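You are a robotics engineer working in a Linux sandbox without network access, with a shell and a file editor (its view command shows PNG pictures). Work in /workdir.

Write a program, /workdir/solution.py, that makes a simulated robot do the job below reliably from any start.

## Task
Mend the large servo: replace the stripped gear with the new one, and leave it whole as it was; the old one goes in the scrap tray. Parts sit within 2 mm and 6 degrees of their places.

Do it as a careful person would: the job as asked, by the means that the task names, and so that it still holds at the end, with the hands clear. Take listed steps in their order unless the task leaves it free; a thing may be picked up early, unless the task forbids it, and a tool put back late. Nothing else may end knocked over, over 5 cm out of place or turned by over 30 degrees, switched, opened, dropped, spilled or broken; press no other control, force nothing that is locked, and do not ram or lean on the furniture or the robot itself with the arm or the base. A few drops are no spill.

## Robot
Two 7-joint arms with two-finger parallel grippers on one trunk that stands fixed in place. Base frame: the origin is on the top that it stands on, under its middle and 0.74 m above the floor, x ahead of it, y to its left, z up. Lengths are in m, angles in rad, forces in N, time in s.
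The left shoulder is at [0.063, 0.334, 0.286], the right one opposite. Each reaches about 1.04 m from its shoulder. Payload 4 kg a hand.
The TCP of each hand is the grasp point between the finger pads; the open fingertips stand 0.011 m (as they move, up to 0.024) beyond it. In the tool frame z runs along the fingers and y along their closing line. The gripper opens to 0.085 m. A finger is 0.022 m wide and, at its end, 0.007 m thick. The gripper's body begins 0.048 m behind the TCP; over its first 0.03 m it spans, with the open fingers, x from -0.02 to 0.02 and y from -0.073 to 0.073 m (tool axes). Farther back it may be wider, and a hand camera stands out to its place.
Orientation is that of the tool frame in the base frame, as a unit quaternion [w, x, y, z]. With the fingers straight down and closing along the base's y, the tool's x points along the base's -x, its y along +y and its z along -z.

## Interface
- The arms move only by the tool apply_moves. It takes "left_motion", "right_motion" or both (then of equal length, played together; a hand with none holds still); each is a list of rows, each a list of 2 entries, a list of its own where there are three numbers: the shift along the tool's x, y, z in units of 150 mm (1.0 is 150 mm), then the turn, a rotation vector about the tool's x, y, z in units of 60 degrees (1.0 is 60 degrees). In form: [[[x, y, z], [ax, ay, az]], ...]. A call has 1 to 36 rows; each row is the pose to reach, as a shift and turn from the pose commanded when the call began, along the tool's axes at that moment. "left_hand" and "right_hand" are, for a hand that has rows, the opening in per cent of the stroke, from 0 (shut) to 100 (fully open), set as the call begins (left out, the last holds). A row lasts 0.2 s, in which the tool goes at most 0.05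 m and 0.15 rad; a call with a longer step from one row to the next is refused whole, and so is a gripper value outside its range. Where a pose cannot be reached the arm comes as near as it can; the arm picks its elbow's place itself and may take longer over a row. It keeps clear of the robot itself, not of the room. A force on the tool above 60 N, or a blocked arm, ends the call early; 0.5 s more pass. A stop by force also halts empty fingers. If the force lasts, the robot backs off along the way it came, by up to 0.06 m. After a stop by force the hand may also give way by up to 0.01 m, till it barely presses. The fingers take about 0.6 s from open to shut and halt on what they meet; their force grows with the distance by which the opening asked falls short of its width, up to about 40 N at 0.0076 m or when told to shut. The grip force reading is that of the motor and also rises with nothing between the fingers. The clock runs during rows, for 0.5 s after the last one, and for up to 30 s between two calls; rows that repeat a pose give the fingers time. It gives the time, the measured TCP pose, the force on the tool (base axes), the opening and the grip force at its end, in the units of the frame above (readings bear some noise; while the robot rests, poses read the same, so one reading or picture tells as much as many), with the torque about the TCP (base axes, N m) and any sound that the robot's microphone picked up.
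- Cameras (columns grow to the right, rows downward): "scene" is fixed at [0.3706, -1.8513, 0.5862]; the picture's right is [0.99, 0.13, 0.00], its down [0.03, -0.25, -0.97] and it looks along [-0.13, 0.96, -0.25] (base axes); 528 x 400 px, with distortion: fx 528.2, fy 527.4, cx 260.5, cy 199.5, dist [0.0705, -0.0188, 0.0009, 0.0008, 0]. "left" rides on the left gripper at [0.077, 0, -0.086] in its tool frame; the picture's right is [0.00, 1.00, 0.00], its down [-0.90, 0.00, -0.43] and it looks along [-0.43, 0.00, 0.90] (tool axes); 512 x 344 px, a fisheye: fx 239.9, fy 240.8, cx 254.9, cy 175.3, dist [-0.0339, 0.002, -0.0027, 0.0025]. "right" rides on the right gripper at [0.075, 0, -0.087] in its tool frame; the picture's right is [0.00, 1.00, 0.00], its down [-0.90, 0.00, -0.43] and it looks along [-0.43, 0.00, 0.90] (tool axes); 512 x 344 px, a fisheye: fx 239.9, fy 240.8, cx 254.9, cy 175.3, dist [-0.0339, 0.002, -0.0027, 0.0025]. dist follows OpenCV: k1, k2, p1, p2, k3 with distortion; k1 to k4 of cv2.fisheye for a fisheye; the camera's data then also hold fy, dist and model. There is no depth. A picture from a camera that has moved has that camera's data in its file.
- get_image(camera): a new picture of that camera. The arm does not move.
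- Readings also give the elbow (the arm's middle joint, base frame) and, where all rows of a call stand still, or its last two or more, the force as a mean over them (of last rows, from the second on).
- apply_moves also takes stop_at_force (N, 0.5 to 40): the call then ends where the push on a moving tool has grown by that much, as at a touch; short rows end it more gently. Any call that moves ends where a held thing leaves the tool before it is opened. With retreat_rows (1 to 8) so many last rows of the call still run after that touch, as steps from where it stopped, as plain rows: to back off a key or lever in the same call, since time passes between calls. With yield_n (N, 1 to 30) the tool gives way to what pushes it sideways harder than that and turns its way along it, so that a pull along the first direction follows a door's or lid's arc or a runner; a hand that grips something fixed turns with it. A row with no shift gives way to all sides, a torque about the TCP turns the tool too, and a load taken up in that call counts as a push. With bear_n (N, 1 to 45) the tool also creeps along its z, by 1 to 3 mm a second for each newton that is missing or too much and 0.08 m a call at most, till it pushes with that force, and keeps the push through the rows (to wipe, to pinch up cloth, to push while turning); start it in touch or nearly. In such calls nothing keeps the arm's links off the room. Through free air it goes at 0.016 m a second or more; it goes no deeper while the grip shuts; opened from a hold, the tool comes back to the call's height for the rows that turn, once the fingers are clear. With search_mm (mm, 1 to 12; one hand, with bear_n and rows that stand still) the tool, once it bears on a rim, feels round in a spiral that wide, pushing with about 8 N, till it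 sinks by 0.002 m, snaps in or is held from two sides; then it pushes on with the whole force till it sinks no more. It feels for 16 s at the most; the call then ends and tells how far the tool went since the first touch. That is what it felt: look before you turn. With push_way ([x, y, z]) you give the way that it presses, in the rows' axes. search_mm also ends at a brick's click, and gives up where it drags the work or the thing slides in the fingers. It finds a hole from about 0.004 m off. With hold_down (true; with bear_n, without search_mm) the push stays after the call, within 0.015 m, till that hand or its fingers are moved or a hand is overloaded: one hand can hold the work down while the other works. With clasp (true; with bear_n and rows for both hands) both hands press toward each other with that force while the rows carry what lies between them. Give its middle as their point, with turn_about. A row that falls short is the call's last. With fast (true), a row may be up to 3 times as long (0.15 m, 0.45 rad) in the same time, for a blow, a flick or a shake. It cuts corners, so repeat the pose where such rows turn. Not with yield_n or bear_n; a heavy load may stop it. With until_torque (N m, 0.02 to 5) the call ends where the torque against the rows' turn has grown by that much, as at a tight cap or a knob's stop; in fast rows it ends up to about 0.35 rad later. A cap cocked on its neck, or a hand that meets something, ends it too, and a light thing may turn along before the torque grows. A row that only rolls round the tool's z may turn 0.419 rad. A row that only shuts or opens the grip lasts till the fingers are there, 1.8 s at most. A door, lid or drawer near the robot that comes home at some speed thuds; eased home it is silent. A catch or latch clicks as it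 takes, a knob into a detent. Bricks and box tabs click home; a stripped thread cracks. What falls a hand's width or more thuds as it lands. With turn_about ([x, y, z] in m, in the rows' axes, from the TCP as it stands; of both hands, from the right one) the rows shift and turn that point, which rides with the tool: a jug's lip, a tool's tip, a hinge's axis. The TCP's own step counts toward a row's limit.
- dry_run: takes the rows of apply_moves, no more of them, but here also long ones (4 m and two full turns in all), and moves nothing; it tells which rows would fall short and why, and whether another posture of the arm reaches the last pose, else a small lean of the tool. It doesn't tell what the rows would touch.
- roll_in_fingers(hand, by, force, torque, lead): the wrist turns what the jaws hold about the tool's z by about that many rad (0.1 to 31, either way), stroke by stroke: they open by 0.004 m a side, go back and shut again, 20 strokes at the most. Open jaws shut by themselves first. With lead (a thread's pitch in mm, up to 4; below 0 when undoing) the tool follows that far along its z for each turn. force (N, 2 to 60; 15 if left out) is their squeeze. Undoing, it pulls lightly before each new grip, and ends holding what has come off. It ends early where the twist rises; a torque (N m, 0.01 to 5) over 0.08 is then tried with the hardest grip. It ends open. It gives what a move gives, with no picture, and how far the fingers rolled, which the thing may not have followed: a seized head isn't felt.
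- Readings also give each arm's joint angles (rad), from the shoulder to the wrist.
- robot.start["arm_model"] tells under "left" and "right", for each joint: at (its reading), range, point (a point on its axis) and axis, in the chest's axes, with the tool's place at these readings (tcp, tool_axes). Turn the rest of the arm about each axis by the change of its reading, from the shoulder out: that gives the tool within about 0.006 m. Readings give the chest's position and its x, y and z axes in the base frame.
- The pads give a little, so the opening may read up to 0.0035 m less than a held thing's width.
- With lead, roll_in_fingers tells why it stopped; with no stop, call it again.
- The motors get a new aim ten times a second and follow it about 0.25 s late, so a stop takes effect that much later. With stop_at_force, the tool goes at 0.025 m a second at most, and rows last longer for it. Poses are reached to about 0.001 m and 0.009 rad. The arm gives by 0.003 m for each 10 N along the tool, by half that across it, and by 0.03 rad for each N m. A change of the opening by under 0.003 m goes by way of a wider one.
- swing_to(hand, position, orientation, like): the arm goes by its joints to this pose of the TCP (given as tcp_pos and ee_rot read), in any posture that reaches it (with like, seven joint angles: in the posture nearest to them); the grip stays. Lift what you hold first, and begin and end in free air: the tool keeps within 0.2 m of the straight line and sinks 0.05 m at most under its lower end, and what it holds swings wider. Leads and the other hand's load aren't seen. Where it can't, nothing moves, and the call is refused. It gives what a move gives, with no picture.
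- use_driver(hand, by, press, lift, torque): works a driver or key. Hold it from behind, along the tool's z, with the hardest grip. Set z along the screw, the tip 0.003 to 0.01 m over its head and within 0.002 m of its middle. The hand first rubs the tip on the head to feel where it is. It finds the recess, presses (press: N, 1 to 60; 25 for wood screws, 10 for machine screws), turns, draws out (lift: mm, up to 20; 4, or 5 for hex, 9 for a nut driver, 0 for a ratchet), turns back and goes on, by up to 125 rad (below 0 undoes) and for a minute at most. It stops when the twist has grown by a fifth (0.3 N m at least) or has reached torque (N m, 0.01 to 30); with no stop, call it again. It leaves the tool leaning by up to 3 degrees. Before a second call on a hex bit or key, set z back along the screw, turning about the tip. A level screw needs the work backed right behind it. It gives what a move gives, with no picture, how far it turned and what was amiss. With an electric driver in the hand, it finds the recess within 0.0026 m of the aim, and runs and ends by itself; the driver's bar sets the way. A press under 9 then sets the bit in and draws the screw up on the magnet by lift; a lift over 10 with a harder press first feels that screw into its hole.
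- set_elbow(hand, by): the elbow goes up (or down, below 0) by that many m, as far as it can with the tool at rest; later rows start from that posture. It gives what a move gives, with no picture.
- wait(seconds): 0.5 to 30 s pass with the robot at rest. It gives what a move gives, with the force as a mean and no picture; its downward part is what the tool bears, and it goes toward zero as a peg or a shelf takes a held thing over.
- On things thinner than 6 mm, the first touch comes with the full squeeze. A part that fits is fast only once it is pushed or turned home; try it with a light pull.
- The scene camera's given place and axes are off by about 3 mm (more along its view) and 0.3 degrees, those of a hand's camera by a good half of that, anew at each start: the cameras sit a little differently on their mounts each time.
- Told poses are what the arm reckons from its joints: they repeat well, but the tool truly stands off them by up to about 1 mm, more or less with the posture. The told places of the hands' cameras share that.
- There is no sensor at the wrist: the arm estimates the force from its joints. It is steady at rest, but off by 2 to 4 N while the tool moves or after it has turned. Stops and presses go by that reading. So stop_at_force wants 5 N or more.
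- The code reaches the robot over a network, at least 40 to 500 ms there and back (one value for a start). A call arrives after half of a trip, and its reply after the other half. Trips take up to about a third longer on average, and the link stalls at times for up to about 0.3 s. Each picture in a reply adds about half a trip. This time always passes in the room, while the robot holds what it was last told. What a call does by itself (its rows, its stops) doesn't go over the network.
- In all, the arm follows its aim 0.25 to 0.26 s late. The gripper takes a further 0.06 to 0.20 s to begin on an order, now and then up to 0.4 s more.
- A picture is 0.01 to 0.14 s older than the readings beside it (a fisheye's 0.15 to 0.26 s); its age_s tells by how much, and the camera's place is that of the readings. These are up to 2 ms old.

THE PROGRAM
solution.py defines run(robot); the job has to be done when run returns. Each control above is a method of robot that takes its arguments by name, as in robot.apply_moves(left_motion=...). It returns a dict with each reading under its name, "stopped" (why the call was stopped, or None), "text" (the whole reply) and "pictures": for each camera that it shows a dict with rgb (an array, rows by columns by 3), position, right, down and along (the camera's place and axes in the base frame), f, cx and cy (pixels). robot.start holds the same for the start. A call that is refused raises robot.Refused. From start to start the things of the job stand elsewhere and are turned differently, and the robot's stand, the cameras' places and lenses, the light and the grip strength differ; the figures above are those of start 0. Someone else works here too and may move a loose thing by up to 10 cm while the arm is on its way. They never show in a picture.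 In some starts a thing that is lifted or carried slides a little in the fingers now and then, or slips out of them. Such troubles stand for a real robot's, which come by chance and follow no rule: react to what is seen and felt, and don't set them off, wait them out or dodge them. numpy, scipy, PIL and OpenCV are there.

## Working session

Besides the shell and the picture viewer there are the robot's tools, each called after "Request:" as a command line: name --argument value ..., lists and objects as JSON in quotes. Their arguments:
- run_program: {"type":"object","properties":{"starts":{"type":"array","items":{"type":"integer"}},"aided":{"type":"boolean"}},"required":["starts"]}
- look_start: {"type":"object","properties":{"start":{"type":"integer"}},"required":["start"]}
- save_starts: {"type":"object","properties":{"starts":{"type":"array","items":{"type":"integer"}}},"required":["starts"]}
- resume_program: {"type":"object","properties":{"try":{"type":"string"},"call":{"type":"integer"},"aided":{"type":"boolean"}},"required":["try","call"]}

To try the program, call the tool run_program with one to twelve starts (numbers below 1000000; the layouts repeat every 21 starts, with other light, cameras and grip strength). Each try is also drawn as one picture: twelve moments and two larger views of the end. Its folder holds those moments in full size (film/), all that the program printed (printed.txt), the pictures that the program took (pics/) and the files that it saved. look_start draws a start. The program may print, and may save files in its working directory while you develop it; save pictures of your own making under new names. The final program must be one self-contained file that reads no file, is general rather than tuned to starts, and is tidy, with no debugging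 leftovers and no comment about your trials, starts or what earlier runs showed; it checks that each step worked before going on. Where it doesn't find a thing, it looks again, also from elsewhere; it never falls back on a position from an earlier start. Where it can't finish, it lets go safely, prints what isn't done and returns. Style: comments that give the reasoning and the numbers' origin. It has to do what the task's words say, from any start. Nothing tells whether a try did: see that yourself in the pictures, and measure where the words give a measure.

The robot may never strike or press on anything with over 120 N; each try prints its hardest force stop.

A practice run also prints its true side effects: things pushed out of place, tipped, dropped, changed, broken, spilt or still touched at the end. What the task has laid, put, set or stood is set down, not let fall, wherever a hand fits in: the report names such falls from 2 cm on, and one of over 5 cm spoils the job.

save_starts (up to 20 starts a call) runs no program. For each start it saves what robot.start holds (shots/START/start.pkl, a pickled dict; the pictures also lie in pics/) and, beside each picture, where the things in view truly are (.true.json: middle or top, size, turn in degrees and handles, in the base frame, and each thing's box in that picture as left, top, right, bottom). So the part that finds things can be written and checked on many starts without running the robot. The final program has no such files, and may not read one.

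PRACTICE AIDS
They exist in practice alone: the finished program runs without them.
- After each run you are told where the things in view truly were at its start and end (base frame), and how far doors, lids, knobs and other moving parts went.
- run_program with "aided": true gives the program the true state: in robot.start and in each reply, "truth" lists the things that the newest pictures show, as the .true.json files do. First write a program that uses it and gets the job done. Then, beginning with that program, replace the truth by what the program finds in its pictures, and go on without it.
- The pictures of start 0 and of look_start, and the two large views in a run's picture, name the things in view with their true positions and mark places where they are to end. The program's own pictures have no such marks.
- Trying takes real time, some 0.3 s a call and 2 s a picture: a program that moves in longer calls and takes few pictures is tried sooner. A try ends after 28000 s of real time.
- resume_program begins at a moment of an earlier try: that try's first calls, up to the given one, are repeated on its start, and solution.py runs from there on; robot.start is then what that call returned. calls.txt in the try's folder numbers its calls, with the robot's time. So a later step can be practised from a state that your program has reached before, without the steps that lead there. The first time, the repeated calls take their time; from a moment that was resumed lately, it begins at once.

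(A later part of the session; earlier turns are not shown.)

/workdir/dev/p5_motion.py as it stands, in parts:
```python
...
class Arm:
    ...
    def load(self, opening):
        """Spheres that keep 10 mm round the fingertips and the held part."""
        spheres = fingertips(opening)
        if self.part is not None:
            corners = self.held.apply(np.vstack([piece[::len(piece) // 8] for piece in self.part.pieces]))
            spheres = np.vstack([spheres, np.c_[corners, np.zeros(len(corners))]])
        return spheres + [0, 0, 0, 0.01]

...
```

```bash
cd /workdir && cat dev/p6_*.py
```

```text
# ======================================================================
# Finding things
# ======================================================================

def presence(views, colour, level):
    """For each cell, how much of this colour the views show at this height over it; near views count most."""
    total, weights = 0.0, 2.0
    for view in views:
        points = GRID + level * UP
        pixels = view.project(points)
        weight = sample(view.seen, pixels) / ((points - view.position) ** 2).sum(2) ** 1.5
        total, weights = total + weight * sample(view.likeness(colour), pixels), weights + weight
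    return total / weights


def peaks(score, least, count=3):
    """The places of the highest local maxima."""
    found = (score == ndimage.maximum_filter(score, 9)) & (score > least)
    return GRID[found][np.argsort(-score[found])[:count]]


def resting(thing, spot, R):
    """The thing turned like this, with its middle over the spot and its lowest point at the spot's height."""
    return Pose(spot - (R @ thing.middle) * [1, 1, 0] - (thing.corners @ R[2]).min() * UP, R)


def lowest(thing, pose):
    return pose.apply(thing.corners)[:, 2].min()


class Scout:
    """Takes the pictures, keeps the map up to date and finds the things."""

    def __init__(self, robot, bench, arms):
        self.robot, self.bench, self.arms = robot, bench, arms
        self.views, self.bare = [], []   # the newest views, and the cells that each showed bare

    def look(self, arm):
        picture = self.robot.get_image(camera=arm.name)["pictures"][arm.name]
        view = View(picture, arm.measured, arm.width, arm.mount, self.bench.bare_points(),
                    TRUNK + [arm.foot, arm.other.foot])
        self.views, self.bare = self.views[-7:] + [view], self.bare[-7:] + [self.bench.carve(view)]
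        return view

    def survey(self):
        """Both hands look at the bench from high up, and find out where they can wait."""
        # No wall stands in the robot, or between its arms and where its hands are.
        self.bench.pillars = [0 * UP] + [arm.foot[0] for arm in self.arms]
        for arm in self.arms:
            self.bench.no_wall_between(arm.foot[0] + cylinder(0.28, 0, 0))
            self.bench.no_wall_between(arm.stations(0, 0.3).p + cylinder(0.24, 0, 0))
            self.bench.no_wall_between(arm.pose.p + cylinder(0.22, 0, 0))
        # The arm on whose side both hands stand has to make way first.
        order = sorted(self.arms, key=lambda arm: -arm.side * (arm.pose.p[1] + arm.other.pose.p[1]))
        for arm in order:
            arm.travel(arm.stations(0, 0.3), STROKE)
        for arm in order:
            self.look(arm)
        for arm in order:
            arm.choose_home()
        for arm in order:
            if arm.travel(arm.stations(-60, 0.28)):
                self.look(arm)

    def look_at(self, arm, point, earlier=()):
        """A close view of the point, from another side than the earlier ones. None if there is none."""
        yaw, lean, away, aside = combinations(all_round(12), (0, -0.25, 0.25), (0.085, 0.13, 0.2, 0.3),
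                                              ((0, 0), (0.06, 0), (0, 0.07), (0, -0.07)))
        axes = tool_down(yaw, lean)
        tools = Pose(point - Pose(0 * UP, axes).apply(np.c_[aside, away]), axes)
        sights = unit(tools.apply(CAMERA_IN_TOOL) - point)
        rays = point + sights[:, None] * np.linspace(0.02, 0.12, 6)[:, None]
        hidden = self.bench.headroom(rays, np.full(6, 0.005)) < 0
        for a, b, radius in TRUNK:
            hidden |= distance_to_segment(rays, a, b) < radius + 0.01
        cost = 12 * away + 3 * np.abs(lean) + 12 * np.hypot(*aside.T) + 0.7 * hidden.sum(1) + 2 * arm.distance(tools)
        for view in earlier:
            apart = np.linalg.norm(sights - unit(view.position - point), axis=1)
            cost += 2 * ramp(apart, 0.6, 0) + 2 * ramp(np.abs(wrap(yaw - view.tool.yaw)), np.pi / 2, 0)
        opening = STROKE if arm.part is None else None
        cost[arm.room(tools, STROKE, arm.load(opening or arm.width)) < 0.005] = np.inf
        return None if arm.travel_to_best(tools, cost, opening) is None else self.look(arm)

    def look_round(self, point, count):
        """So many close views of the point, by the first arm that gets there."""
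        views = []
        for arm in self.arms:
            while len(views) < count and (view := self.look_at(arm, point, views)):
                views.append(view)
        return views

    def search(self, name, near, score, inspect):
        """Inspect the places that score best, and look from ever farther off till one passes."""
        lookouts = GRID[::30, ::30][self.bench.indoors[::30, ::30]]
        lookouts = list(lookouts[np.argsort(np.linalg.norm(lookouts - near, axis=1))[:10]])
        views, tried = self.views, []
        while True:
            # The pictures of parts on the leaflet lie on something tall.
            likely = (ramp(around(self.bench.heights() < 0.13, 0.1), 0.3, 0.7)
                      * ramp(np.linalg.norm(GRID - near, axis=2), 1.5, 0.1))
            for spot in peaks(score(views) * likely, 0.25):
                if sum(np.linalg.norm(spot - other) < 0.02 for other in tried) < 1 + (len(lookouts) < 5):
                    if inspect(spot):
                        return
                    tried.append(spot)
            if not lookouts:
                raise Trouble(f"the {name} is nowhere to be seen")
            self.look_round(lookouts.pop(0) + 0.1 * UP, 1)
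            views = self.views[-2:]

    def best_fit(self, views, thing, guesses, leeway, doubt=lambda pose: 0.0):
        """Fit the most promising guesses. Gives the best pose and its agreement with the views."""
        guesses = sorted(guesses, key=lambda pose: doubt(pose) - agreement(views, thing, pose))[:8]
        poses = [fit_thing(views, thing, pose, leeway) for pose in guesses]
        best = max(poses, key=lambda pose: agreement(views, thing, pose) - doubt(pose))
        return best, agreement(views, thing, best)

    def find_servo(self, servo, cover, wheel):
        """A red box with blue round it, and a yellow wheel that tells its ends apart."""
        members = [(cover, cover.seat), (wheel, wheel.seat)]

        def score(views):
            red = around(presence(views, "red", 0.065), 0.025)
            return 4 * red * ramp(around(presence(views, "blue", 0.005), 0.06), 0.02, 0.12)

        def inspect(spot):
            self.arms.sort(key=lambda arm: abs(np.linalg.norm(spot - arm.foot[0]) - 0.45))
            views = self.look_round(spot + 0.065 * UP, 2)
            if len(views) < 2:
                return False
            poses = [fit(views, members, Pose(spot, turn_z(yaw)), ON_A_LEVEL, 0.015) for yaw in all_round(8)]
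            scores = [min(agreement(views, part, pose * seat) for part, seat in members) for pose in poses]
            if max(scores) > 0.45:
                servo.pose = poses[np.argmax(scores)]
            return servo.pose is not None

        self.search(servo.name, np.array([0.2, 0.0, 0.0]), score, inspect)

    def calibrate(self, arm, servo, cover, wheel):
        """Seen from three sides, the servo shows both where it is and how the camera really sits."""
        point = servo.pose.p + 0.065 * UP
        views = [view for view in self.views
                 if view.mount is arm.mount and np.linalg.norm(view.tool.p - point) < 0.12]
        while len(views) < 3 and (view := self.look_at(arm, point, views)):
            views.append(view)
        if len(views) < 2:
            raise Trouble("the servo can't be seen from near")
        servo.pose = fit(views, [(cover, cover.seat), (wheel, wheel.seat)], servo.pose, ON_A_LEVEL, mount=arm.mount)

    def find_tray(self, tray, near):
        def score(views):
            steel = presence(views, tray.colour, 0.012)
            return around(steel, 0.035) - 1.5 * around(steel, 0.085, 0.07)

        def inspect(spot):
            views = self.look_round(spot + 0.06 * UP, 2)
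            if len(views) < 2:
                return False
            pose, match = self.best_fit(views, tray, [Pose(spot, turn_z(yaw / 2)) for yaw in all_round(8)], ON_A_LEVEL)
            tray.pose = pose if match > 0.7 else None
            return tray.pose is not None

        tray.pose = None
        self.search(tray.name, near, score, inspect)

    def find_part(self, part, near):
        """Find a loose part, however it lies."""
        def score(views):
            like = presence(views, part.colour, part.middle[2] + 0.003)
            for other in self.bench.things:
                if other.pose is not None and isinstance(other, Part) and not other.seated:
                    like[footprint(other.pose.apply(other.corners), 0.005)] = 0
            return around(like, 0.8 * part.half_width) - 1.5 * around(like, part.radius + 0.02, part.radius + 0.008)

        def inspect(spot):
            views = self.look_round(spot + 0.01 * UP, 3)
            close = np.linalg.norm(GRID - spot, axis=2) < 0.04
            spots = peaks(score(views) * close, 0.15, 1) if len(views) > 1 else []
            if len(spots):
                part.pose = self.how_it_lies(views, part, spots[0])
            return part.pose is not None

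        part.pose = None
        self.search(part.name, near, score, inspect)

    def how_it_lies(self, views, part, spot):
        if part.round:
            turns = [turn_z(yaw) @ turn_y(tilt) for yaw in all_round(6) for tilt in (0.7, 1.57, 2.1)]
            turns += [np.eye(3), turn_y(np.pi)]
        else:
            turns = [turn_z(yaw / 4) @ R for yaw in all_round(3) for R in Rotation.create_group("O").as_matrix()]
        rim = np.abs(np.linalg.norm(GRID - spot, axis=2) - part.radius - 0.01) < CELL
        alone = ramp(np.any(self.bare[-len(views):], 0)[rim].mean(), 0.6, 0.85)

        def doubt(pose):
            """From above, upright and upside down look much alike; but nothing sinks into the
            bench, and with bare bench all round it, it has nothing else to lie on."""
            height = lowest(part, pose)
            return 0.01 * pose.tilt + 0.2 * ramp(height, -0.002, -0.008) + 0.2 * alone * ramp(height, 0.002, 0.008)

        pose, match = self.best_fit(views, part, [resting(part, spot, R) for R in turns], ANY_WAY, doubt)
        # A free fit is good to about 7 degrees and 3 mm, so within 0.2 rad and 5 mm it stands on the bench.
        if pose.tilt < 0.2 and pose.p[2] < 0.005:
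            pose = fit_thing(views, part, resting(part, pose.p * [1, 1, 0], turn_z(pose.yaw)), ON_A_LEVEL)
        return pose if match > 0.55 else None

    def confirm(self, view, thing, least=0.65):
        """Check that the thing still lies where it is believed to, and refine that."""
        pose = fit_thing([view], thing, thing.pose, ON_A_LEVEL, reach=0.006)
        if agreement([view], thing, pose) < least:
            return False
        thing.pose = pose
        return True
```

```bash
cd /workdir && cat dev/p7_*.py
```

```text
# ======================================================================
# The job
# ======================================================================

CLEARANCE = 0.02         # the fingers come down this much wider than what they take


def pinch(spot, yaws, leans):
    """Tool poses that have the end of the pads over the spot, and their lowest corner at its height.

    The pads (22 mm wide) touch 4 mm from their end, and the more they lean the nearer to their low corner.
    """
    aside = -0.007 * np.clip(leans / 0.6, -1, 1)
    rise = (0.011 - np.abs(aside)) * np.abs(np.sin(leans)) + 0.004 * np.cos(leans)
    touch = np.c_[aside, 0 * aside, np.full(len(aside), finger_reach(0.02) - 0.004)]
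    return (Pose(spot, tool_down(yaws, leans)) * Pose(-touch)).raised(rise)


def upright_grasps(part):
    """Tool poses, in the part's frame, that hold it as it goes on the servo."""
    yaws, leans = combinations(all_round(24 if part.round else 2), (0, 0.17, -0.17, 0.35, -0.35))
    return pinch(part.tips * UP, yaws, leans)


class Job:
    def __init__(self, robot):
        self.servo, self.tray = make_servo(), make_tray()
        self.wheel, self.cover, self.output, self.stripped, self.new = self.parts = make_parts()
        self.bench = Bench([self.servo, self.tray, *self.parts])
        left, right = self.arms = [Arm(robot, name, self.bench) for name in ("left", "right")]
        left.other, right.other = right, left
        self.scout = Scout(robot, self.bench, self.arms)
        self.last_seen = {}

    @property
    def main(self):
        """The arm that does all work on the servo; the other one only fetches and carries."""
        return self.arms[0]

    def seat(self, part):
        return self.servo.pose * part.seat

    # ---- getting ready

    def prepare(self):
        scout = self.scout
        scout.survey()
        overview = list(scout.views)
        scout.find_servo(self.servo, self.cover, self.wheel)
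        efforts = {arm: sum(self.seat_effort(arm, part, self.seat(part) * upright_grasps(part)).min()
                            for part in self.parts[:4]) for arm in self.arms}
        # Changing the arm costs new pictures, so the other one has to be clearly better.
        if efforts[self.main.other] + 2 < efforts[self.main]:
            self.arms.reverse()
        if not np.isfinite(efforts[self.main]):
            raise Trouble("neither arm can work on the servo")
        for part in self.parts[:4]:
            part.pose, part.seated = self.seat(part), True
        scout.calibrate(self.main, self.servo, self.cover, self.wheel)
        for part in self.parts[:4]:
            part.pose = self.seat(part)
        overview += scout.views[-2:]
        scout.views = list(overview)
        scout.find_tray(self.tray, self.servo.pose.p)
        scout.views = list(overview)
        scout.find_part(self.new, self.servo.pose.p)

    # ---- choosing grasps

    def seat_effort(self, arm, part, tools):
        effort = arm.effort(tools, part.grip + CLEARANCE, tips_fit=True)
        if not part.keeps_turn:
            # The middle gear has the motor's pinion on one side and a pin on the other:
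            # the fingers fit in only across the servo, within 15 degrees.
            effort[np.abs(tools.R[:, :, 1] @ self.servo.pose.R[:, 0]) > 0.27] = np.inf
        return effort

    def grasps_to_move(self, arm, part):
        """Any way to get hold of it: grasps in its frame, their efforts, and the width held."""
        if part.pose.tilt < 0.9:
            grasps = upright_grasps(part)
            tools = part.pose * grasps
            effort = self.seat_effort(arm, part, tools) if part.seated else arm.effort(tools, part.grip + CLEARANCE)
            if part.seated or np.isfinite(effort).any():
                return grasps, effort + 2 * (np.pi - grasps.tilt), part.grip
        # It has toppled: close along a level line across its axis, so that a lean of the hand rights it.
        if part.round:
            across = np.cross(part.pose.axis, UP)
            yaws = np.arctan2(across[1], across[0]) + np.pi / 2 + all_round(2 if np.linalg.norm(across) > 0.2 else 12)
            width = 2 * part.radius
        else:
            side = int(abs(part.pose.R[2, 1]) < 0.5)
            yaws = np.arctan2(part.pose.R[1, side], part.pose.R[0, side]) + np.pi / 2 + all_round(2)
            width = 2 * part.corners[:, side].max()
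        yaws, leans = combinations(yaws, np.linspace(-0.75, 1.2, 14))
        floor = max(part.place[2] - 0.006, lowest(part, part.pose) + 0.002, 0.002)
        tools = pinch(np.r_[part.place[:2], floor], yaws, leans)
        grasps = part.pose.inverse() * tools
        righting = np.arctan2(grasps.R[:, 2, 0], -grasps.R[:, 2, 2])
        return grasps, arm.effort(tools, width + CLEARANCE) + 4 * (righting - 0.2) ** 2 + 2 * leans ** 2, width

    def grasps_to_mount(self, part):
        """Grasps with which the main arm can both take it and seat it, and their efforts."""
        grasps = upright_grasps(part)
        at_seat = np.min([self.seat_effort(self.main, part, seat * grasps) for seat in self.seats(part)], 0)
        return grasps, self.main.effort(part.pose * grasps, part.grip + CLEARANCE) + 2 * at_seat, part.grip

    def seats(self, part):
        return self.seat(part) * Pose(0 * UP, turn_z(all_round(1 if part.keeps_turn else 24)))

    # ---- taking and putting

    def locate(self, part):
        self.bench.handled = part
        if part.pose is None:
            self.scout.find_part(part, self.last_seen.get(part, self.servo.pose.p))

    def lose(self, part, near):
        part.pose, part.seated, self.last_seen[part] = None, False, near * [1, 1, 0]

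    def pick(self, arm, part, grasps, efforts, width):
        opening = min(width + CLEARANCE, STROKE)
        hovers = (part.pose * grasps).raised(LIFT)
        index = arm.travel_to_best(hovers, efforts + 2 * arm.distance(hovers), opening)
        if index is None:
            raise Trouble(f"there is no clear way to the {part.name}")
        view = self.scout.look(arm)
        if not part.seated and not self.scout.confirm(view, part):
            self.lose(part, part.place)
            self.scout.views = [view]
            raise Trouble(f"the {part.name} is no longer where it was")
        tool = part.pose * grasps[index]
        arm.slide(tool.raised(0.03))
        arm.feel(0.03, force=10, step=0.005)
        if arm.measured.p[2] > tool.p[2] + 0.003:
            raise Trouble(f"the fingers met something on their way to the {part.name}")
        arm.set_fingers(0)
        # The pads give, so the opening may read up to 3.5 mm less.
        if not width - 0.004 < arm.width < width + 0.003:
            found = arm.width
            arm.set_fingers(opening)
            if not part.seated:
                self.lose(part, part.place)
            raise Trouble(f"the fingers shut to {1000 * found:.1f} mm, which isn't the {part.name}")
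        arm.part, arm.held, arm.sounds = part, arm.measured.inverse() * part.pose, ""
        arm.held = arm.held.shifted([0, -arm.held.apply(part.middle)[1], 0])     # the fingers centre it
        seated = part.seated
        self.lose(part, part.place)
        if seated and part.snaps:
            # The shaft comes along for 5 mm, till its gear meets the cover. A jerk there would
            # loosen the cover too, so this is done at 4 mm/s.
            arm.slide(arm.pose.raised(0.011), 0.0008)
        arm.slide(tool.raised(LIFT), 0.005)

    def parking_spots(self, part, taker):
        """Places with room for the part and the fingers that were just seen bare and that this arm reaches."""
        bare = np.any(self.scout.bare[-3:], 0) & (self.bench.heights() == 0)
        clear = CELL * ndimage.distance_transform_edt(bare)[::4, ::4]
        spots, clear = GRID[::4, ::4][clear > part.radius + 0.012], clear[clear > part.radius + 0.012]
        cost = 10 * np.linalg.norm(spots - self.servo.pose.p, axis=1) + 2 * ramp(clear - part.radius, 0.035, 0.012)
        best = np.argsort(cost)[:120]
        spots, cost = spots[best], cost[best]
        if len(spots):
            reach = [np.isfinite(taker.effort(Pose(spots + 0.03 * UP, tool_down(yaw)), STROKE)) for yaw in all_round(4)]
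            cost += 10 * ramp(np.sum(reach, 0), 3, 0)
        best = np.argsort(cost)[:20]
        return spots[best], cost[best]

    def landings(self, arm, spots, costs):
        """Tool poses that set the held part down on one of the spots, as upright as can be, and their efforts."""
        part, held = arm.part, arm.held
        upright = np.arctan2(held.axis[0], -held.axis[2])
        leans = np.r_[upright, np.linspace(np.clip(upright, -0.75, 1.2), 0, 6), -0.2, 0.2, -0.4, 0.4]
        spot, yaw, lean = combinations(range(len(spots)), arm.pose.yaw + all_round(12), np.unique(leans.round(2)))
        axes = Pose(0 * UP, tool_down(yaw, lean))
        tips = fingertips(arm.width)
        bottom = np.minimum(axes[:, None].apply(held.apply(part.corners))[..., 2].min(1),
                            axes[:, None].apply(tips[:, :3])[..., 2].min(1) - 0.005)
        tools = axes.shifted(spots[spot] - axes.apply(held.apply(part.middle)) * [1, 1, 0]).raised(-bottom)
        return tools, (arm.effort(tools, arm.width + CLEARANCE, tips_fit=True) + costs[spot]
                       + 15 * np.abs(lean - upright) + 2 * arm.distance(tools))

    def lay_down(self, arm, spots, costs, check=lambda: None):
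        """Set the held part down by touch. False if none of the spots can be reached."""
        if not len(spots):
            return False
        tools, efforts = self.landings(arm, spots, costs)
        index = arm.travel_to_best(tools.raised(LIFT), efforts)
        if index is None:
            return False
        check()
        if not arm.feel(LIFT - 0.012, force=10, step=0.005):
            arm.feel(0.018)
        if abs(arm.measured.p[2] - tools[index].p[2]) > 0.01:
            raise Trouble(f"the {arm.part.name} met something above its place")
        self.let_go(arm)
        return True

    def let_go(self, arm):
        part, arm.part = arm.part, None
        pose = arm.measured * arm.held
        floor = lowest(part, pose)
        part.pose = resting(part, np.r_[pose.apply(part.middle)[:2], floor * (floor > 0.02)], turn_z(pose.yaw))
        arm.set_fingers(min(arm.width + CLEARANCE, STROKE))
        arm.slide(arm.pose.raised(LIFT))
        self.bench.handled = None

    def park(self, arm, taker):
        if not self.lay_down(arm, *self.parking_spots(arm.part, taker)):
            raise Trouble(f"there is no free place for the {arm.part.name}")

    def take(self, part, arms):
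        """Pick the part up with the first of these arms that can."""
        for arm in arms:
            grasps, efforts, width = self.grasps_to_move(arm, part)
            if np.isfinite(efforts).any():
                self.pick(arm, part, grasps, efforts, width)
                return arm
        raise Trouble(f"neither hand can get at the {part.name}")

    # ---- the steps; each gives True once it is done, and is called again till then

    def lay_ready(self, part):
        """Have the part stand on the bench, where the main arm can take it to its seat."""
        self.locate(part)
        standing = not part.seated and part.pose.tilt < 0.01 and abs(part.pose.p[2]) < 0.001
        if standing and np.isfinite(self.grasps_to_mount(part)[1]).any():
            return True
        self.park(self.take(part, self.arms), self.main)
        return False

    def scrap(self, part):
        self.locate(part)
        arm = self.take(part, self.arms)
        offsets = np.array([(x, y, TRAY_FLOOR) for x in (0, -0.018, 0.018) for y in (0, -0.008, 0.008)])

        def check():
            if not self.scout.confirm(self.scout.look(arm), self.tray):
                raise Trouble("the tray is no longer where it was")

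        if self.lay_down(arm, self.tray.pose.apply(offsets), 100 * np.hypot(*offsets[:, :2].T), check):
            return True
        self.park(arm, arm.other)
        return False

    def mount(self, part):
        if not self.lay_ready(part):
            return False
        arm = self.main
        self.pick(arm, part, *self.grasps_to_mount(part))
        seats = self.seats(part)
        tools = seats * arm.held.inverse()
        index = arm.travel_to_best(tools.raised(LIFT), self.seat_effort(arm, part, tools) + 2 * arm.distance(tools))
        if index is None:
            raise Trouble("there is no clear way to the servo")
        self.scout.look(arm)
        self.insert(arm, part, tools[index])
        self.let_go(arm)
        part.pose, part.seated = self.seat(part), True
        return True

    def insert(self, arm, part, goal):
        def home():
            deep = arm.measured.p[2] - goal.p[2] < 0.0015
            return deep and (not part.snaps or "snap" in arm.sounds)

        def down():
            arm.feel(arm.pose.p[2] - goal.p[2] + 0.004)

        arm.sounds = ""
        above = goal.raised(part.engages + 0.004)
        arm.slide(above, 0.006)
        # The arm stops up to 1 mm off its aim, and reads that well.
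        aim = above.shifted((above.p - arm.measured.p) * [1, 1, 0])
        arm.slide(aim)
        for _ in range(4):
            down()
            if home():
                return
            arm.search()
            if home():
                return
            arm.slide(aim.raised(arm.measured.p[2] + 0.001 - aim.p[2]), 0.002)
        raise Trouble(f"the {part.name} doesn't go home")

    def recover(self):
        for arm in self.arms:
            if arm.pose.p[2] < 0.13:
                arm.slide(arm.pose.raised(LIFT), 0.005)
            if arm.part is not None:
                self.scout.look(arm)
                self.park(arm, arm)

    def persist(self, step, part):
        for _ in range(6):
            try:
                if step(part):
                    return
            except Trouble as trouble:
                print(f"Trying again: {trouble}.")
                self.recover()
        raise Trouble(f"gave up on the {part.name}")

    def mend(self):
        self.prepare()
        for part in (self.wheel, self.cover, self.output):
            self.persist(self.lay_ready, part)
        self.persist(self.scrap, self.stripped)
        for part in (self.new, self.output, self.cover, self.wheel):
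            self.persist(self.mount, part)
        self.scout.look(self.main)
        self.main.go_home()


def run(robot):
    try:
        Job(robot).mend()
        print("Done.")
    except Trouble as trouble:
        print(f"Not done: {trouble}.")
```

```bash
cd /workdir && cat dev/x_debug.py dev/x_t.py dev/fake.py dev/off.py dev/mont.py lay.py; nproc; ls runs shots
```

```text
import pickle as _pk, time as _tm, traceback as _tb, sys as _sys
_run=run
def run(robot):
    np.set_printoptions(precision=1,suppress=True,linewidth=250)
    F=open('log.txt','w'); V=[]; S=dict(n=0,truth={},t=0)
    def log(*a): print(f"[{S['n']} {S['t']:.0f}s]",*a,file=F,flush=True)
    globals()['log']=log
    class R:
        Refused=robot.Refused; start=robot.start
        def __getattr__(s,k):
            def call(**kw):
                o=getattr(robot,k)(**kw); S['n']+=1; S['t']=o.get('time',S['t'])
                if k=='get_image': S['truth']={t['name']:t for t in o.get('truth') or []}; S['raw']=o.get('truth')
                if k=='set_elbow': log('   set_elbow',o[kw['hand']+'_joint angles'],o[kw['hand']+'_tcp_pos'],[t[:200] for t in o['text'].split('\n') if not t.startswith(('left','right','chest','time'))])
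                return o
            return call
    def mm(p): return None if p is None else f"{p.p*1000} yaw {np.degrees(p.yaw):.1f} tilt {np.degrees(p.tilt):.1f}"
    def tru(n):
        t=S['truth'].get(n); return t and f"TRUE {t['centre']} z {t['foot_top_z']} yaw {t['yaw']} tilt {t['tilt']}"
    def hook(c,name,after=None,before=None):
        f=getattr(c,name)
        def g(s,*a,**k):
            if before: before(s,*a,**k)
            r=f(s,*a,**k)
            if after: after(r,s,*a,**k)
            return r
        setattr(c,name,g)
    def play(r,s,poses,opening=None,**o):
        fr=_sys._getframe(2); names=[]
        while fr and len(names)<3:
            if fr.f_code.co_name not in('g','_follow','travel_to_best'): names.append(fr.f_code.co_name)
            fr=fr.f_back
        e=np.linalg.norm(s.solve(s.measured[None])[1][0]-s.read('elbow'))
        ex=[t[:70] for t in s.reply['text'].split('\n') if t.startswith(('heard','the ','stopped'))]
        log('   ',s.name[0],'<'.join(names),len(poses),mm(s.measured),'err',(s.measured.p-s.pose.p)*1000,'F',s.read('wrist_force'),f'w {s.width*1000:.1f} elb {e*1000:.0f}',*ex)
    hook(Arm,'_play',play)
    hook(Trouble,'__init__',before=lambda s,*a: log('TROUBLE',*a, '|', [t[:200] for t in J[0].main.reply['text'].split('\n') if not t.startswith(('left','right','chest','time'))]))
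    J=[]; hook(Job,'__init__',lambda r,s,*a: J.append(s))
    def look(v,s,arm):
        P=dict(v.picture); P.update(tcp=v.tool.p,R=v.tool.R,w=arm.width,arm=arm.name,truth=S.get('raw'),mount=arm.mount,call=S['n'],part=arm.part and arm.part.name,held=arm.part and (arm.held.p,arm.held.R),
            poses={t.name:(t.pose.p,t.pose.R) for t in s.bench.things if t.pose is not None}); V.append(P)
        log('  look',len(V)-1,arm.name,*( ['holding',mm(arm.measured*arm.held),tru(arm.part.name)] if arm.part else []))
    hook(Scout,'look',look)
    hook(Scout,'best_fit',lambda r,s,v,t,*a,**k: log('  best_fit',t.name,mm(r[0]),f'match {r[1]:.2f}',tru(t.name)))
    hook(Scout,'confirm',lambda r,s,v,t,*a,**k: log('  confirm',t.name,r,mm(t.pose),f'match {agreement([v],t,t.pose):.2f}',tru(t.name)))
    hook(Scout,'find_servo',lambda r,s,t,*a: log('servo',mm(t.pose),tru('gear cover')))
    hook(Scout,'calibrate',lambda r,s,arm,t,*a: log('calibrated',arm.name,arm.mount*1000,mm(t.pose),tru('gear cover')))
    hook(Scout,'find_part',lambda r,s,t,*a,**k: log('found',t.name,mm(t.pose),tru(t.name)))
    hook(Job,'persist',before=lambda s,f,*p: log('STEP',f.__name__,*[q.name for q in p],f'cpu {_tm.process_time():.0f}'))
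    hook(Job,'insert',before=lambda s,a,p,g,*r: log('  insert',p.name,mm(g)))
    try: globals().get('_test',_run)(R())
    except BaseException: log(_tb.format_exc()); print(_tb.format_exc()[-600:])
    finally:
        log('END',f'cpu {_tm.process_time():.0f}'); _pk.dump(V,open('views.pkl','wb'))
def _test(robot):
    robot.start.setdefault('arm_model',{'left': {'at': [0.77754, 0.62867, 0.00506, 0.74491, -0.00314, 1.76837, 2.36736], 'range': [[-3.05433, 3.05433], [-2.19911, 2.19911], [-3.05433, 3.05433], [0.03491, 2.53073], [-3.05433, 3.05433], [-2.04204, 2.04204], [-3.05433, 3.05433]], 'point': [[0.06, 0.33, -0.1283], [0.0638, 0.3338, 0.0], [0.1564, 0.2516, 0.1702], [0.2401, 0.1602, 0.3403], [0.3818, 0.0128, 0.3811], [0.456, -0.06, 0.4019], [0.4558, -0.0601, 0.2344]], 'axis': [[0.0, 0.0, -1.0], [0.7016, 0.7126, 0.0], [0.4191, -0.4126, 0.8088], [0.6986, 0.7155, 0.003], [0.7012, -0.6855, 0.1959], [0.6991, 0.7151, -0.0001], [-0.0003, 0.0002, -1.0]], 'slides': [False, False, False, False, False, False, False], 'tcp': [0.4558, -0.0601, 0.0924], 'tool_axes': [[-1.0, -0.0002, 0.0003], [-0.0002, 1.0, 0.0002], [-0.0003, 0.0002, -1.0]]}, 'right': {'at': [0.54768, 0.15621, 1.05784, 1.63939, -0.13701, 1.42541, -2.61695], 'range': [[-3.05433, 3.05433], [-2.19911, 2.19911], [-3.05433, 3.05433], [0.03491, 2.53073], [-3.05433, 3.05433], [-2.04204, 2.04204], [-3.05433, 3.05433]], 'point': [[0.06, -0.33, -0.1283], [0.0628, -0.3346, 0.0], [0.094, -0.323, 0.2079], [0.125, -0.3004, 0.4148], [0.3066, -0.3983, 0.384], [0.3974, -0.4506, 0.3687], [0.3976, -0.4506, 0.2013]], 'axis': [[0.0, 0.0, 1.0], [-0.5207, 0.8537, 0.0], [-0.1328, -0.081, -0.9878], [0.4793, 0.8671, -0.1355], [-0.8564, 0.4959, 0.1439], [0.5011, 0.8654, -0.0003], [-0.0007, 0.0007, 1.0]], 'slides': [False, False, False, False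, False, False, False], 'tcp': [0.3977, -0.4507, 0.0592], 'tool_axes': [[-1.0, 0.0003, -0.0007], [0.0003, 1.0, -0.0007], [0.0007, -0.0007, -1.0]]}})
    J=Job(robot); L,R=J.arms; J.bench.indoors[:]=True; J.bench.carved[:]=0
    import re
    print(L.pose.p,np.degrees(L.pose.yaw),np.degrees(L.pose.tilt),L.room(L.pose[None],.085),L.read('joint angles'))
    L.slide(L.pose.shifted([.05,.04,0])); L.travel(Pose([.25,-.1,.2],tool_down(-1.)))
    for name,c,u in (('base',R.foot[0],unit(np.array([.5,.85,0]))),('trunk',0*UP,np.array([1.,0,0]))):
      for z in (.03,.09,.15,.21,.3):
        row=[]
        for rel in (0,30,60,90,135,180):
            yaw=np.arctan2(-u[1],-u[0])+np.radians(rel)
            a=Pose(c+.22*u+z*UP,tool_down(yaw)); b=a.shifted(-.22*u)
            o=robot.dry_run(left_motion=[[(s.p/.15).tolist(),(turn_of(s.R)/ROW_TURN).tolist()] for s in (L.pose.inverse()*g for g in (a,b))])
            m=re.search(r'row 2: .*short by ([0-9.]+) m and ([0-9.]+)',o['text'])
            d=np.arange(.22,0,-.002); r=L.room(b.shifted(d[:,None]*u),.085)
            row.append(f"{float(m[1])*1000:.0f}/{d[np.argmax(r<0)]*1000:.0f}"+('*' if float(m[2])>.02 else '') if m else o['text'][:60])
        print(name,z,row)
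"""Offline stand-in robot: python3 dev/fake.py [slip|move] layouts..."""
import sys,os,json,glob,pickle,time
os.environ['OMP_NUM_THREADS']='1'; os.environ['OPENBLAS_NUM_THREADS']='1'
exec(open('/workdir/dev/off.py').read()); cv2.setNumThreads(1)
exec(compile(open('/workdir/dev/x_debug.py').read(),'/workdir/dev/x_debug.py','exec'))
from cam import project,rays
def layout(n):
    T={}
    def add(L):
        for t in L:
            if 'centre' in t: T.setdefault((t['name'],round(t['centre'][0],2),round(t['centre'][1],2)),t)
    for f in glob.glob(f'/workdir/shots/{n}/pics/*.true.json'): add(json.load(open(f))['things'])
    for f in glob.glob(f'/workdir/runs/008_start{105+n}/views.pkl'):
        for P in load(f): add(P['truth'])
    return list(T.values())
COL={'drive wheel':(200,170,30),'gear cover':(140,40,30),'output gear':(150,120,30),'stripped gear':(95,93,88),'new gear':(190,190,185),'servo':(45,70,110),'scrap tray':(140,140,140)}
class Fake:
    class Refused(Exception): pass
    def __init__(s,n,mode):
        s.rng=np.random.default_rng(n); n%=21; s.mode=mode
        s.start=load(f'/workdir/shots/{n}/start.pkl'); s.st=dict(s.start); s.t=0; L=layout(n); T={t['name']:t for t in L}
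        s.A={k:Arm(s,k,None) for k in('left','right')}; s.w={k:STROKE for k in s.A}; s.hold={k:None for k in s.A}; s.err={k:s.rng.normal(0,.002,3) for k in s.A}
        s.parts=make_parts(); s.servo=make_servo(); s.tray=make_tray(); c=T['gear cover']
        s.servo.pose=Pose(c['centre'][:2]+[0],turn_z(np.radians(c['yaw']))); s.tray.pose=tpose(T['scrap tray'],0)
        for p in s.parts[:4]: p.pose=s.servo.pose*p.seat
        g=T['new gear']; d=np.array(g['centre'])-(T['gear holder']['centre'] if n==12 else s.servo.pose.p); az=np.arctan2(d[1],d[0]) if n==12 else np.pi
        R=turn_z(az)@turn_y(np.radians(g['tilt'])); s.parts[4].pose=Pose(g['centre']-R[:,2]*.008,R)
        s.other=[]
        for t in L:
            a,b,h=t['size']; P=tpose(t,0)
            if t['name'] in('leaflet','position card'): s.other.append((P.apply(np.vstack([box(a,b,0,0),box(a,0,h,h)+[0,b*.25,0]])),(170,170,170)))
            elif t['name'] not in COL: s.other.append((P.apply(box(a,b,0,.012 if 'holder' in t['name'] else h)),(150,100,60)))
        if 'leaflet' not in T: s.other.append((s.servo.pose.apply(np.vstack([box(.42,.19,0,0),box(.42,0,.265,.265)+[0,.05,0]])+[-.05,.29,0]),(170,170,170)))
        for a,b,r in TRUNK[1:]: s.other.append((np.vstack([np.array(e)+cylinder(2*r,-r,r) for e in (a,np.array(a)+(np.array(b)-a)*(.25 if b[2]>.5 else 1))]),(40,40,50)))
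        s.other+=[(cylinder(.1,0,.05),(110,110,110))]+[(cylinder(.092,z,z+.04)+a.foot[0],(130,130,130)) for a in s.A.values() for z in np.arange(0,.28,.04)]
        s.ray={}; s.carries=0; s.when=s.rng.integers(0,9); s.moved=False
    def get_image(s,camera):
        P=dict(s.start['pictures'][camera]); T0=Arm(s,camera,None).pose; T=s.A[camera].pose; D=T*T0.inverse()
        if camera not in s.ray: s.ray[camera]=rays(P,np.dstack(np.meshgrid(np.arange(512),np.arange(344)))).astype(np.float32)
        P['position']=D.apply(P['position'])
        for k in('right','down','along'): P[k]=D.R@P[k]
        Q=dict(P,position=P['position']+T.R@s.err[camera]); d=s.ray[camera]@D.R.T
        X=s.servo.pose.inverse().apply(Q['position']+d*(-Q['position'][2]/np.minimum(d[...,2:],-1e-3)))
        im=np.where(((X[...,0]<.7)&(X[...,0]>-1.6)&(X[...,1]>-.243)&(X[...,1]<.47))[...,None],np.uint8([93,118,96]),np.uint8([90,70,50]))
        items=list(s.other)+[(t.pose.apply(p),COL[t.name] if t is not s.servo or i<3 else (30,30,30)) for t in(*s.parts,s.servo,s.tray) for i,p in enumerate(t.pieces[:5])]
        for pts,c in sorted(items,key=lambda e:e[0][:,2].max()-(.03 if e[1]==COL['scrap tray'] else 0)):
            if (unit(pts-Q['position'])@Q['along']).max()>.45: cv2.fillConvexPoly(im,cv2.convexHull(np.round(project(Q,pts)*16).astype(np.int32)),c,shift=4)
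        P['rgb']=im
        return dict(pictures={camera:P},truth=[dict(name=t.name,centre=t.pose.p.round(3).tolist(),foot_top_z='',yaw=round(np.degrees(t.pose.yaw)),tilt=round(np.degrees(t.pose.tilt))) for t in(*s.parts,s.tray)])
    def set_elbow(s,**k): return s.st
    def floor(s,p):
        q=s.tray.pose.inverse().apply(p.place); return .004 if abs(q[0])<.045 and abs(q[1])<.035 else 0
    def gap(s,p):
        seat=s.servo.pose*p.seat; off=np.linalg.norm((p.pose.p-seat.p)[:2])
        return p.pose.p[2]-seat.p[2]-(p.engages if off>.0012 and p.pose.p[2]>seat.p[2]+p.engages-.0021 else 0) if off<.01 else lowest(p,p.pose)-s.floor(p)
    def settle(s,p):
        seat=s.servo.pose*p.seat
        if np.linalg.norm(p.pose.p-seat.p)<.004: p.pose=Pose(seat.p,p.pose.R); return
        from scipy.spatial import ConvexHull
        E=ConvexHull(p.corners).equations; com=p.middle+[0,0,.001]; dist=-(E[:,:3]@com+E[:,3]); ok=[((com+e[:3]*d)@E[:,:3].T+E[:,3]).max()<1e-6 for e,d in zip(E,dist)]
        N=(E[ok,:3]@p.pose.R.T); n=N[np.argmin(N[:,2])]; p.pose=resting(p,np.r_[p.place[:2],s.floor(p)],turn(-tip_over(-n))@p.pose.R)
    def apply_moves(s,**k):
        n='left' if 'left_motion' in k else 'right'; A=s.A[n]; P0=A.pose; stop=None; text=''; H=s.hold[n]
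        if n+'_hand' in k:
            w=k[n+'_hand']/100*STROKE
            if H and w>s.w[n]: 
                if s.gap(H[0])>.019: print('!! FALL',H[0].name)
                s.settle(H[0]); H=s.hold[n]=None
            if not H and w<s.w[n]:
                for p in s.parts:
                    pts=np.vstack([c[:len(c)//2]*f+c[len(c)//2:]*(1-f) if len(c)>8 else np.array(list(itertools.product(*np.linspace(c.min(0),c.max(0),7).T))) for c in p.pieces for f in np.linspace(0,1,5)]); q=(P0.inverse()*p.pose).apply(pts)
                    q=q[(abs(q[:,0])<.011)&(q[:,2]<finger_reach(p.grip))&(q[:,2]>-.014)&(abs(q[:,1])<s.w[n]/2)]
                    if len(q) and np.ptp(q[:,1])>w: w=np.ptp(q[:,1]); H=s.hold[n]=[p,(P0.inverse()*p.pose).shifted([0,-(q[:,1].max()+q[:,1].min())/2,0]),s.carries==s.when and s.mode=='slip']
                s.carries+=bool(H)
            if not H or w>0: s.w[n]=w
        last=P0
        for r in k[n+'_motion']:
            T=P0*Pose(np.array(r[0])*.15,turn(np.array(r[1])*np.pi/3)); s.t+=.2
            if np.linalg.norm(T.p-last.p)>.0501 or np.linalg.norm(turn_of(T.R@last.R.T))>.1501: raise s.Refused('step')
            last=A.pose=T
            sp=hand_spheres(s.w[n]); c=s.servo.pose.inverse().apply(T.apply(sp[:,:3]))
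            if (c[:,0]+sp[:,3]).max()>.7 or (c[:,1]+sp[:,3]).max()>.475: print('!! WALL',n,T.p)
            if s.mode=='move' and not s.moved and s.carries>=s.when:
                for t in(*s.parts[:3],s.parts[4],s.tray):
                    if t.pose.p[2]<.02 and not(H and H[0] is t) and .08<np.linalg.norm(T.p-t.place)<.12 and np.linalg.norm(P0.p-t.place)>.12 and not s.moved and not s.floor(s.parts[3]):
                        for _ in range(200):
                            q=t.pose.p+np.r_[s.rng.uniform(-.07,.07,2),0]; obs=np.vstack([o[0] for o in s.other]+[o[0].mean(0) for o in s.other]+[o.pose.apply(o.corners) for o in(*s.parts,s.servo,s.tray) if o is not t])
                            if np.linalg.norm((obs-q)[:,:2],axis=1).min()>t.radius+.03: t.pose=resting(t,q*[1,1,0],turn_z(t.pose.yaw+s.rng.normal(0,.3))); s.moved=True; log('!! MOVED',t.name,q); break
            if H:
                p=H[0]; p.pose=T*H[1]
                if H[2] and np.linalg.norm((p.place-s.servo.pose.p)[:2])>.1 and s.gap(p)>.02:
                    p.pose=Pose(p.pose.p,Rotation.random(random_state=s.rng).as_matrix()); s.settle(p); log('!! SLIP',p.name,p.pose.p*1000,np.degrees(p.pose.tilt)); print('slip',p.name,round(np.degrees(p.pose.tilt)),end=' '); H=s.hold[n]=None; s.w[n]=0; stop='left the tool'; break
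                if 'search_mm' in k:
                    d=(s.servo.pose*p.seat).p-p.pose.p; stop='sank'
                    if np.linalg.norm(d[:2])<.004: A.pose=T.shifted(d); text='heard: snap'
                elif 'stop_at_force' in k and s.gap(p)<0: A.pose=T.raised(-s.gap(p)); stop="on the row's line"; text='heard: snap' if abs((A.pose*H[1]).p[2]-p.seat.p[2])<1e-4 else ''
                p.pose=A.pose*H[1]
                if stop: break
            elif 'stop_at_force' in k and s.w[n]<.002:
                tip=T.apply([0,0,.024]); top=max([0]+[c[:,2].max() for p in s.parts for c in map(p.pose.apply,p.pieces) if cv2.pointPolygonTest(cv2.convexHull(c[:,:2].astype(np.float32)),tuple(tip[:2].tolist()),False)>0])
                if tip[2]<top: A.pose=T.raised(top-tip[2]); stop="on the row's line"; break
        s.t+=.7; q,e,_=A.solve(A.pose[None]); s.st=dict(s.st); old=s.st[n+'_joint angles'][6]
        s.st.update({n+'_tcp_pos':A.pose.p,n+'_ee_rot':np.roll(Rotation.from_matrix(A.pose.R).as_quat(),1),n+'_grip_width':s.w[n],n+'_joint angles':q[0],n+'_elbow':e[0],'stopped':stop,'text':text,'time':s.t})
        return s.st
def one(a):
    n,mode=a; os.makedirs(f'/tmp/fake/{n}',exist_ok=True); os.chdir(f'/tmp/fake/{n}')
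    import io,contextlib; out=io.StringIO(); t=time.process_time()
    with contextlib.redirect_stdout(out):
        r=Fake(n,mode); run(r)
    ok=all(np.linalg.norm(p.pose.p-(r.servo.pose*p.seat).p)<.002 and p.pose.tilt<.1 for p in r.parts if p is not r.parts[3]) and r.floor(r.parts[3])>0 and abs(wrap(r.parts[1].pose.yaw-r.servo.pose.yaw))<.1
    return f"{n}({n%21}) {'OK' if ok else 'FAIL'} {r.t:.0f}s cpu {time.process_time()-t:.0f} pics {len(load('views.pkl'))} carries {r.carries} "+out.getvalue().replace('Trying again: ','').replace('\n',' ')[-330:]
if __name__=='__main__':
    a=sys.argv[1:]; mode=a.pop(0) if not a[0].isdigit() else None
    from multiprocessing import Pool
    for r in Pool(2).imap(one,[(int(n),mode) for n in a]): print(r,flush=True)
import sys,glob,pickle,os
sys.path.insert(0,'/workdir/dev')
from cam import load,save,ticks
for f in sorted(glob.glob('/workdir/dev/p[0-9]_*.py')): exec(compile(open(f).read(),f,'exec'))
np.set_printoptions(precision=2,suppress=True,linewidth=200)
BARE=np.array([(x,y,0) for x in np.arange(.0,.33,.02) for y in np.arange(-.45,.65,.02)])
def mkview(P,mount=None):
    v=View(P,Pose(P['tcp'],P['R']),P['w'],P.get('mount',np.zeros(3)) if mount is None else mount,P.get('bare',BARE),TRUNK+[((.06,s*.33,0),(.06,s*.33,.286),.05) for s in (1,-1)]); v.T={t['name']:t for t in P.get('truth') or []}; return v
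def tpose(t,th): return Pose([t['centre'][0],t['centre'][1],t['foot_top_z'][0]],turn_z(np.radians(t['yaw'])))
def crop(v,c,things=(),half=50,sc=4,img=None):
    o=np.round(v.project(np.array(c))).astype(int)-half
    im=v.picture['rgb'] if img is None else np.repeat((img*255).astype(np.uint8)[...,None],3,2)
    im=(im*(.6+.4*v.seen[...,None])+(1-v.seen[...,None])*[0,0,50]).astype(np.uint8)
    im=cv2.warpAffine(im,np.array([[sc,0,-(o[0]-.5)*sc-.5],[0,sc,-(o[1]-.5)*sc-.5]]),(int(2*half*sc),int(2*half*sc)),flags=cv2.INTER_CUBIC)
    for th,pose in things:
        for p in v.outline(th,pose)[1]: cv2.circle(im,tuple(np.round((p-o+.5)*sc-.5).astype(int).tolist()),1,(255,0,255),-1)
    return im
import sys,pickle,numpy as np
from PIL import Image
# mont.py out cols scale [crop x0,y0,x1,y1] files
out,cols,sc=sys.argv[1],int(sys.argv[2]),float(sys.argv[3])
fs=sys.argv[4:]; crop=None
if ',' in fs[0]: crop=tuple(map(int,fs[0].split(','))); fs=fs[1:]
ims=[]
for f in fs:
    im=Image.fromarray(pickle.load(open(f,'rb'))['rgb']) if f.endswith('pkl') else Image.open(f).convert('RGB')
    if crop: im=im.crop(crop)
    ims.append(im.resize((int(im.width*sc),int(im.height*sc)),Image.BICUBIC))
w=max(i.width for i in ims);h=max(i.height for i in ims)
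W=Image.new('RGB',(w*cols,h*((len(ims)+cols-1)//cols)))
for j,im in enumerate(ims): W.paste(im,(w*(j%cols),h*(j//cols)))
W.save(out)
import pickle,json,glob,sys
import numpy as np
from PIL import Image
S=[int(a) for a in sys.argv[1:]] or list(range(23))+[42]
for i in S:
    s=pickle.load(open(f'shots/{i}/start.pkl','rb'))
    seen={}
    for f in glob.glob(f'shots/{i}/pics/*.true.json'):
        for t in json.load(open(f))['things']:
            seen[(t['name'],tuple(t.get('centre',t.get('top'))))]=t
    print('==',i,'L',s['left_tcp_pos'],'R',s['right_tcp_pos'],'chest',s['chest position'],'cam',s['pictures']['scene']['position'], s['pictures']['scene']['f'],s['pictures']['right']['f'],s['pictures']['left']['f'],s['pictures']['right']['rgb'].shape, s['arm_model']['right']['point'][0])
    for k in sorted(seen):
        t=seen[k]; print('   ',t['name'],k[1],t['size'],t['yaw'],t.get('tilt'))
2
runs:
003_start14
004_start14
005_start14
006_start14
007_start105
007_start106
008_start105
008_start106
008_start107
008_start108
008_start112
008_start116
008_start117
008_start120
009_start14
010_start106
010_start108
010_start109
010_start110
011_start106
011_start107
011_start109
011_start111
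012_start111
013_start111

shots:
0
1
10
11
12
13
14
15
16
17
18
19
2
20
21
22
3
4
42
5
6
7
8
9
```

```bash
cd /workdir && ls runs/011_start106 runs/011_start106/film | head -40; python3 - <<'E'
import json,glob,pickle,numpy as np
for i in range(21):
    seen={}
    for f in glob.glob(f'shots/{i}/pics/*.true.json'):
        for t in json.load(open(f))['things']:
            seen[t['name']]=t
    def g(n):
        t=seen.get(n)
        return None if not t else (t.get('centre',t.get('top')),t['yaw'],t.get('tilt'))
    print(i,'cover',g('gear cover'),'new',g('new gear'),'tray',g('scrap tray') or g('scrap'),'holder',g('gear holder'), sorted(set(seen)-{'gear cover','new gear','scrap tray','gear holder','drive wheel','output gear','stripped gear','scrap'}) if i in(0,1,2,14) else '')
E
```

```text
runs/011_start106:
calls.txt
film
film.png
log.txt
pics
printed.txt
solution.py
views.pkl

runs/011_start106/film:
00_0s.png
01_22s.png
02_46s.png
03_76s.png
04_94s.png
05_114s.png
06_136s.png
07_161s.png
08_192s.png
09_245s.png
10_296s.png
11_343s.png
0 cover ([0.123, -0.23, 0.062], 90.0, 0) new ([0.071, -0.227, 0.012], 65.0, 22) tray ([0.262, -0.112, 0.012], 114.0, 0) holder ([0.214, -0.41, 0.011], 84.0, 0) ['puzzle piece']
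1 cover ([0.177, 0.03, 0.062], -90.0, 0) new ([0.161, 0.321, 0.008], 45.0, 0) tray ([0.275, -0.013, 0.012], 92.0, 0) holder None ['leaflet', 'puzzle piece', 'small dish', 'trackball ball']
2 cover ([0.173, 0.52, 0.062], 90.0, 0) new ([0.266, 0.554, 0.008], -84.0, 0) tray ([0.093, 0.598, 0.012], 62.0, 0) holder ([0.22, 0.323, 0.011], 117.0, 0) ['position card', 'puzzle piece', 'small dish', 'trackball ball']
3 cover ([0.177, 0.03, 0.062], -90.0, 0) new ([0.119, 0.22, 0.02], -101.0, 0) tray ([0.067, -0.151, 0.004], -92.0, None) holder ([0.136, 0.198, 0.011], -112.0, 0) 
4 cover ([0.177, 0.03, 0.062], -90.0, 0) new ([0.258, -0.01, 0.008], 113.0, 0) tray ([0.198, -0.187, 0.012], -79.0, 0) holder None 
5 cover ([0.127, 0.03, 0.062], -90.0, 0) new ([0.217, 0.014, 0.008], 166.0, 0) tray ([0.099, -0.204, 0.012], -54.0, 0) holder None 
6 cover ([0.123, -0.23, 0.062], 90.0, 0) new ([0.095, -0.154, 0.008], 88.0, 0) tray ([0.135, -0.009, 0.004], 65.0, None) holder ([0.248, -0.42, 0.011], 130.0, 0) 
7 cover ([0.177, 0.03, 0.062], -90.0, 0) new ([0.064, 0.237, 0.008], 51.0, 0) tray ([0.133, -0.146, 0.012], -58.0, 0) holder ([0.2, 0.225, 0.011], -100.0, 0) 
8 cover ([0.127, 0.03, 0.062], -90.0, 0) new ([0.204, 0.071, 0.008], -47.0, 0) tray ([0.11, -0.124, 0.012], -65.0, 0) holder None 
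9 cover ([0.177, 0.03, 0.062], -90.0, 0) new ([0.224, 0.107, 0.008], -107.0, 0) tray ([0.15, -0.123, 0.012], -76.0, 0) holder None 
10 cover ([0.177, 0.03, 0.062], -90.0, 0) new ([0.26, 0.147, 0.008], 53.0, 0) tray ([0.181, -0.138, 0.012], -100.0, 0) holder ([0.151, 0.186, 0.011], -123.0, 0) 
11 cover ([0.177, 0.03, 0.062], -90.0, 0) new ([0.124, 0.007, 0.011], 0.0, 20) tray ([0.274, 0.076, 0.012], -76.0, 0) holder None 
12 cover ([0.127, 0.08, 0.062], -90.0, 0) new ([0.056, 0.134, 0.014], 162.0, 44) tray ([0.144, -0.131, 0.012], -71.0, 0) holder None 
13 cover ([0.177, 0.03, 0.062], -90.0, 0) new ([0.045, 0.107, 0.008], 153.0, 0) tray ([0.167, -0.166, 0.012], -88.0, 0) holder None 
14 cover ([0.177, 0.03, 0.062], -90.0, 0) new ([0.087, 0.057, 0.008], -173.0, 0) tray ([0.091, -0.123, 0.004], -94.0, None) holder ([0.188, 0.208, 0.011], -90.0, 0) ['leaflet', 'position card', 'small dish', 'trackball ball']
15 cover ([0.123, -0.23, 0.062], 90.0, 0) new ([0.221, -0.402, 0.008], -168.0, 0) tray ([0.225, -0.061, 0.012], 88.0, 0) holder ([0.218, -0.289, 0.011], 66.0, 0) 
16 cover ([0.127, 0.03, 0.062], -90.0, 0) new ([0.167, 0.16, 0.008], 30.0, 0) tray ([0.122, -0.209, 0.012], -81.0, 0) holder None 
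17 cover ([0.177, 0.03, 0.062], -90.0, 0) new ([0.094, 0.258, 0.008], -14.0, 0) tray ([0.279, -0.059, 0.012], -91.0, 0) holder None 
18 cover ([0.177, 0.03, 0.062], -90.0, 0) new ([0.223, 0.136, 0.02], 96.0, 0) tray ([0.077, -0.162, 0.004], -83.0, None) holder ([0.221, 0.185, 0.011], -57.0, 0) 
19 cover ([0.177, 0.08, 0.062], -90.0, 0) new ([0.252, 0.128, 0.008], -12.0, 0) tray ([0.127, -0.073, 0.004], -85.0, None) holder None 
20 cover ([0.177, 0.03, 0.062], -90.0, 0) new ([0.123, -0.041, 0.008], 69.0, 0) tray ([0.061, -0.151, 0.004], -97.0, None) holder None 
```

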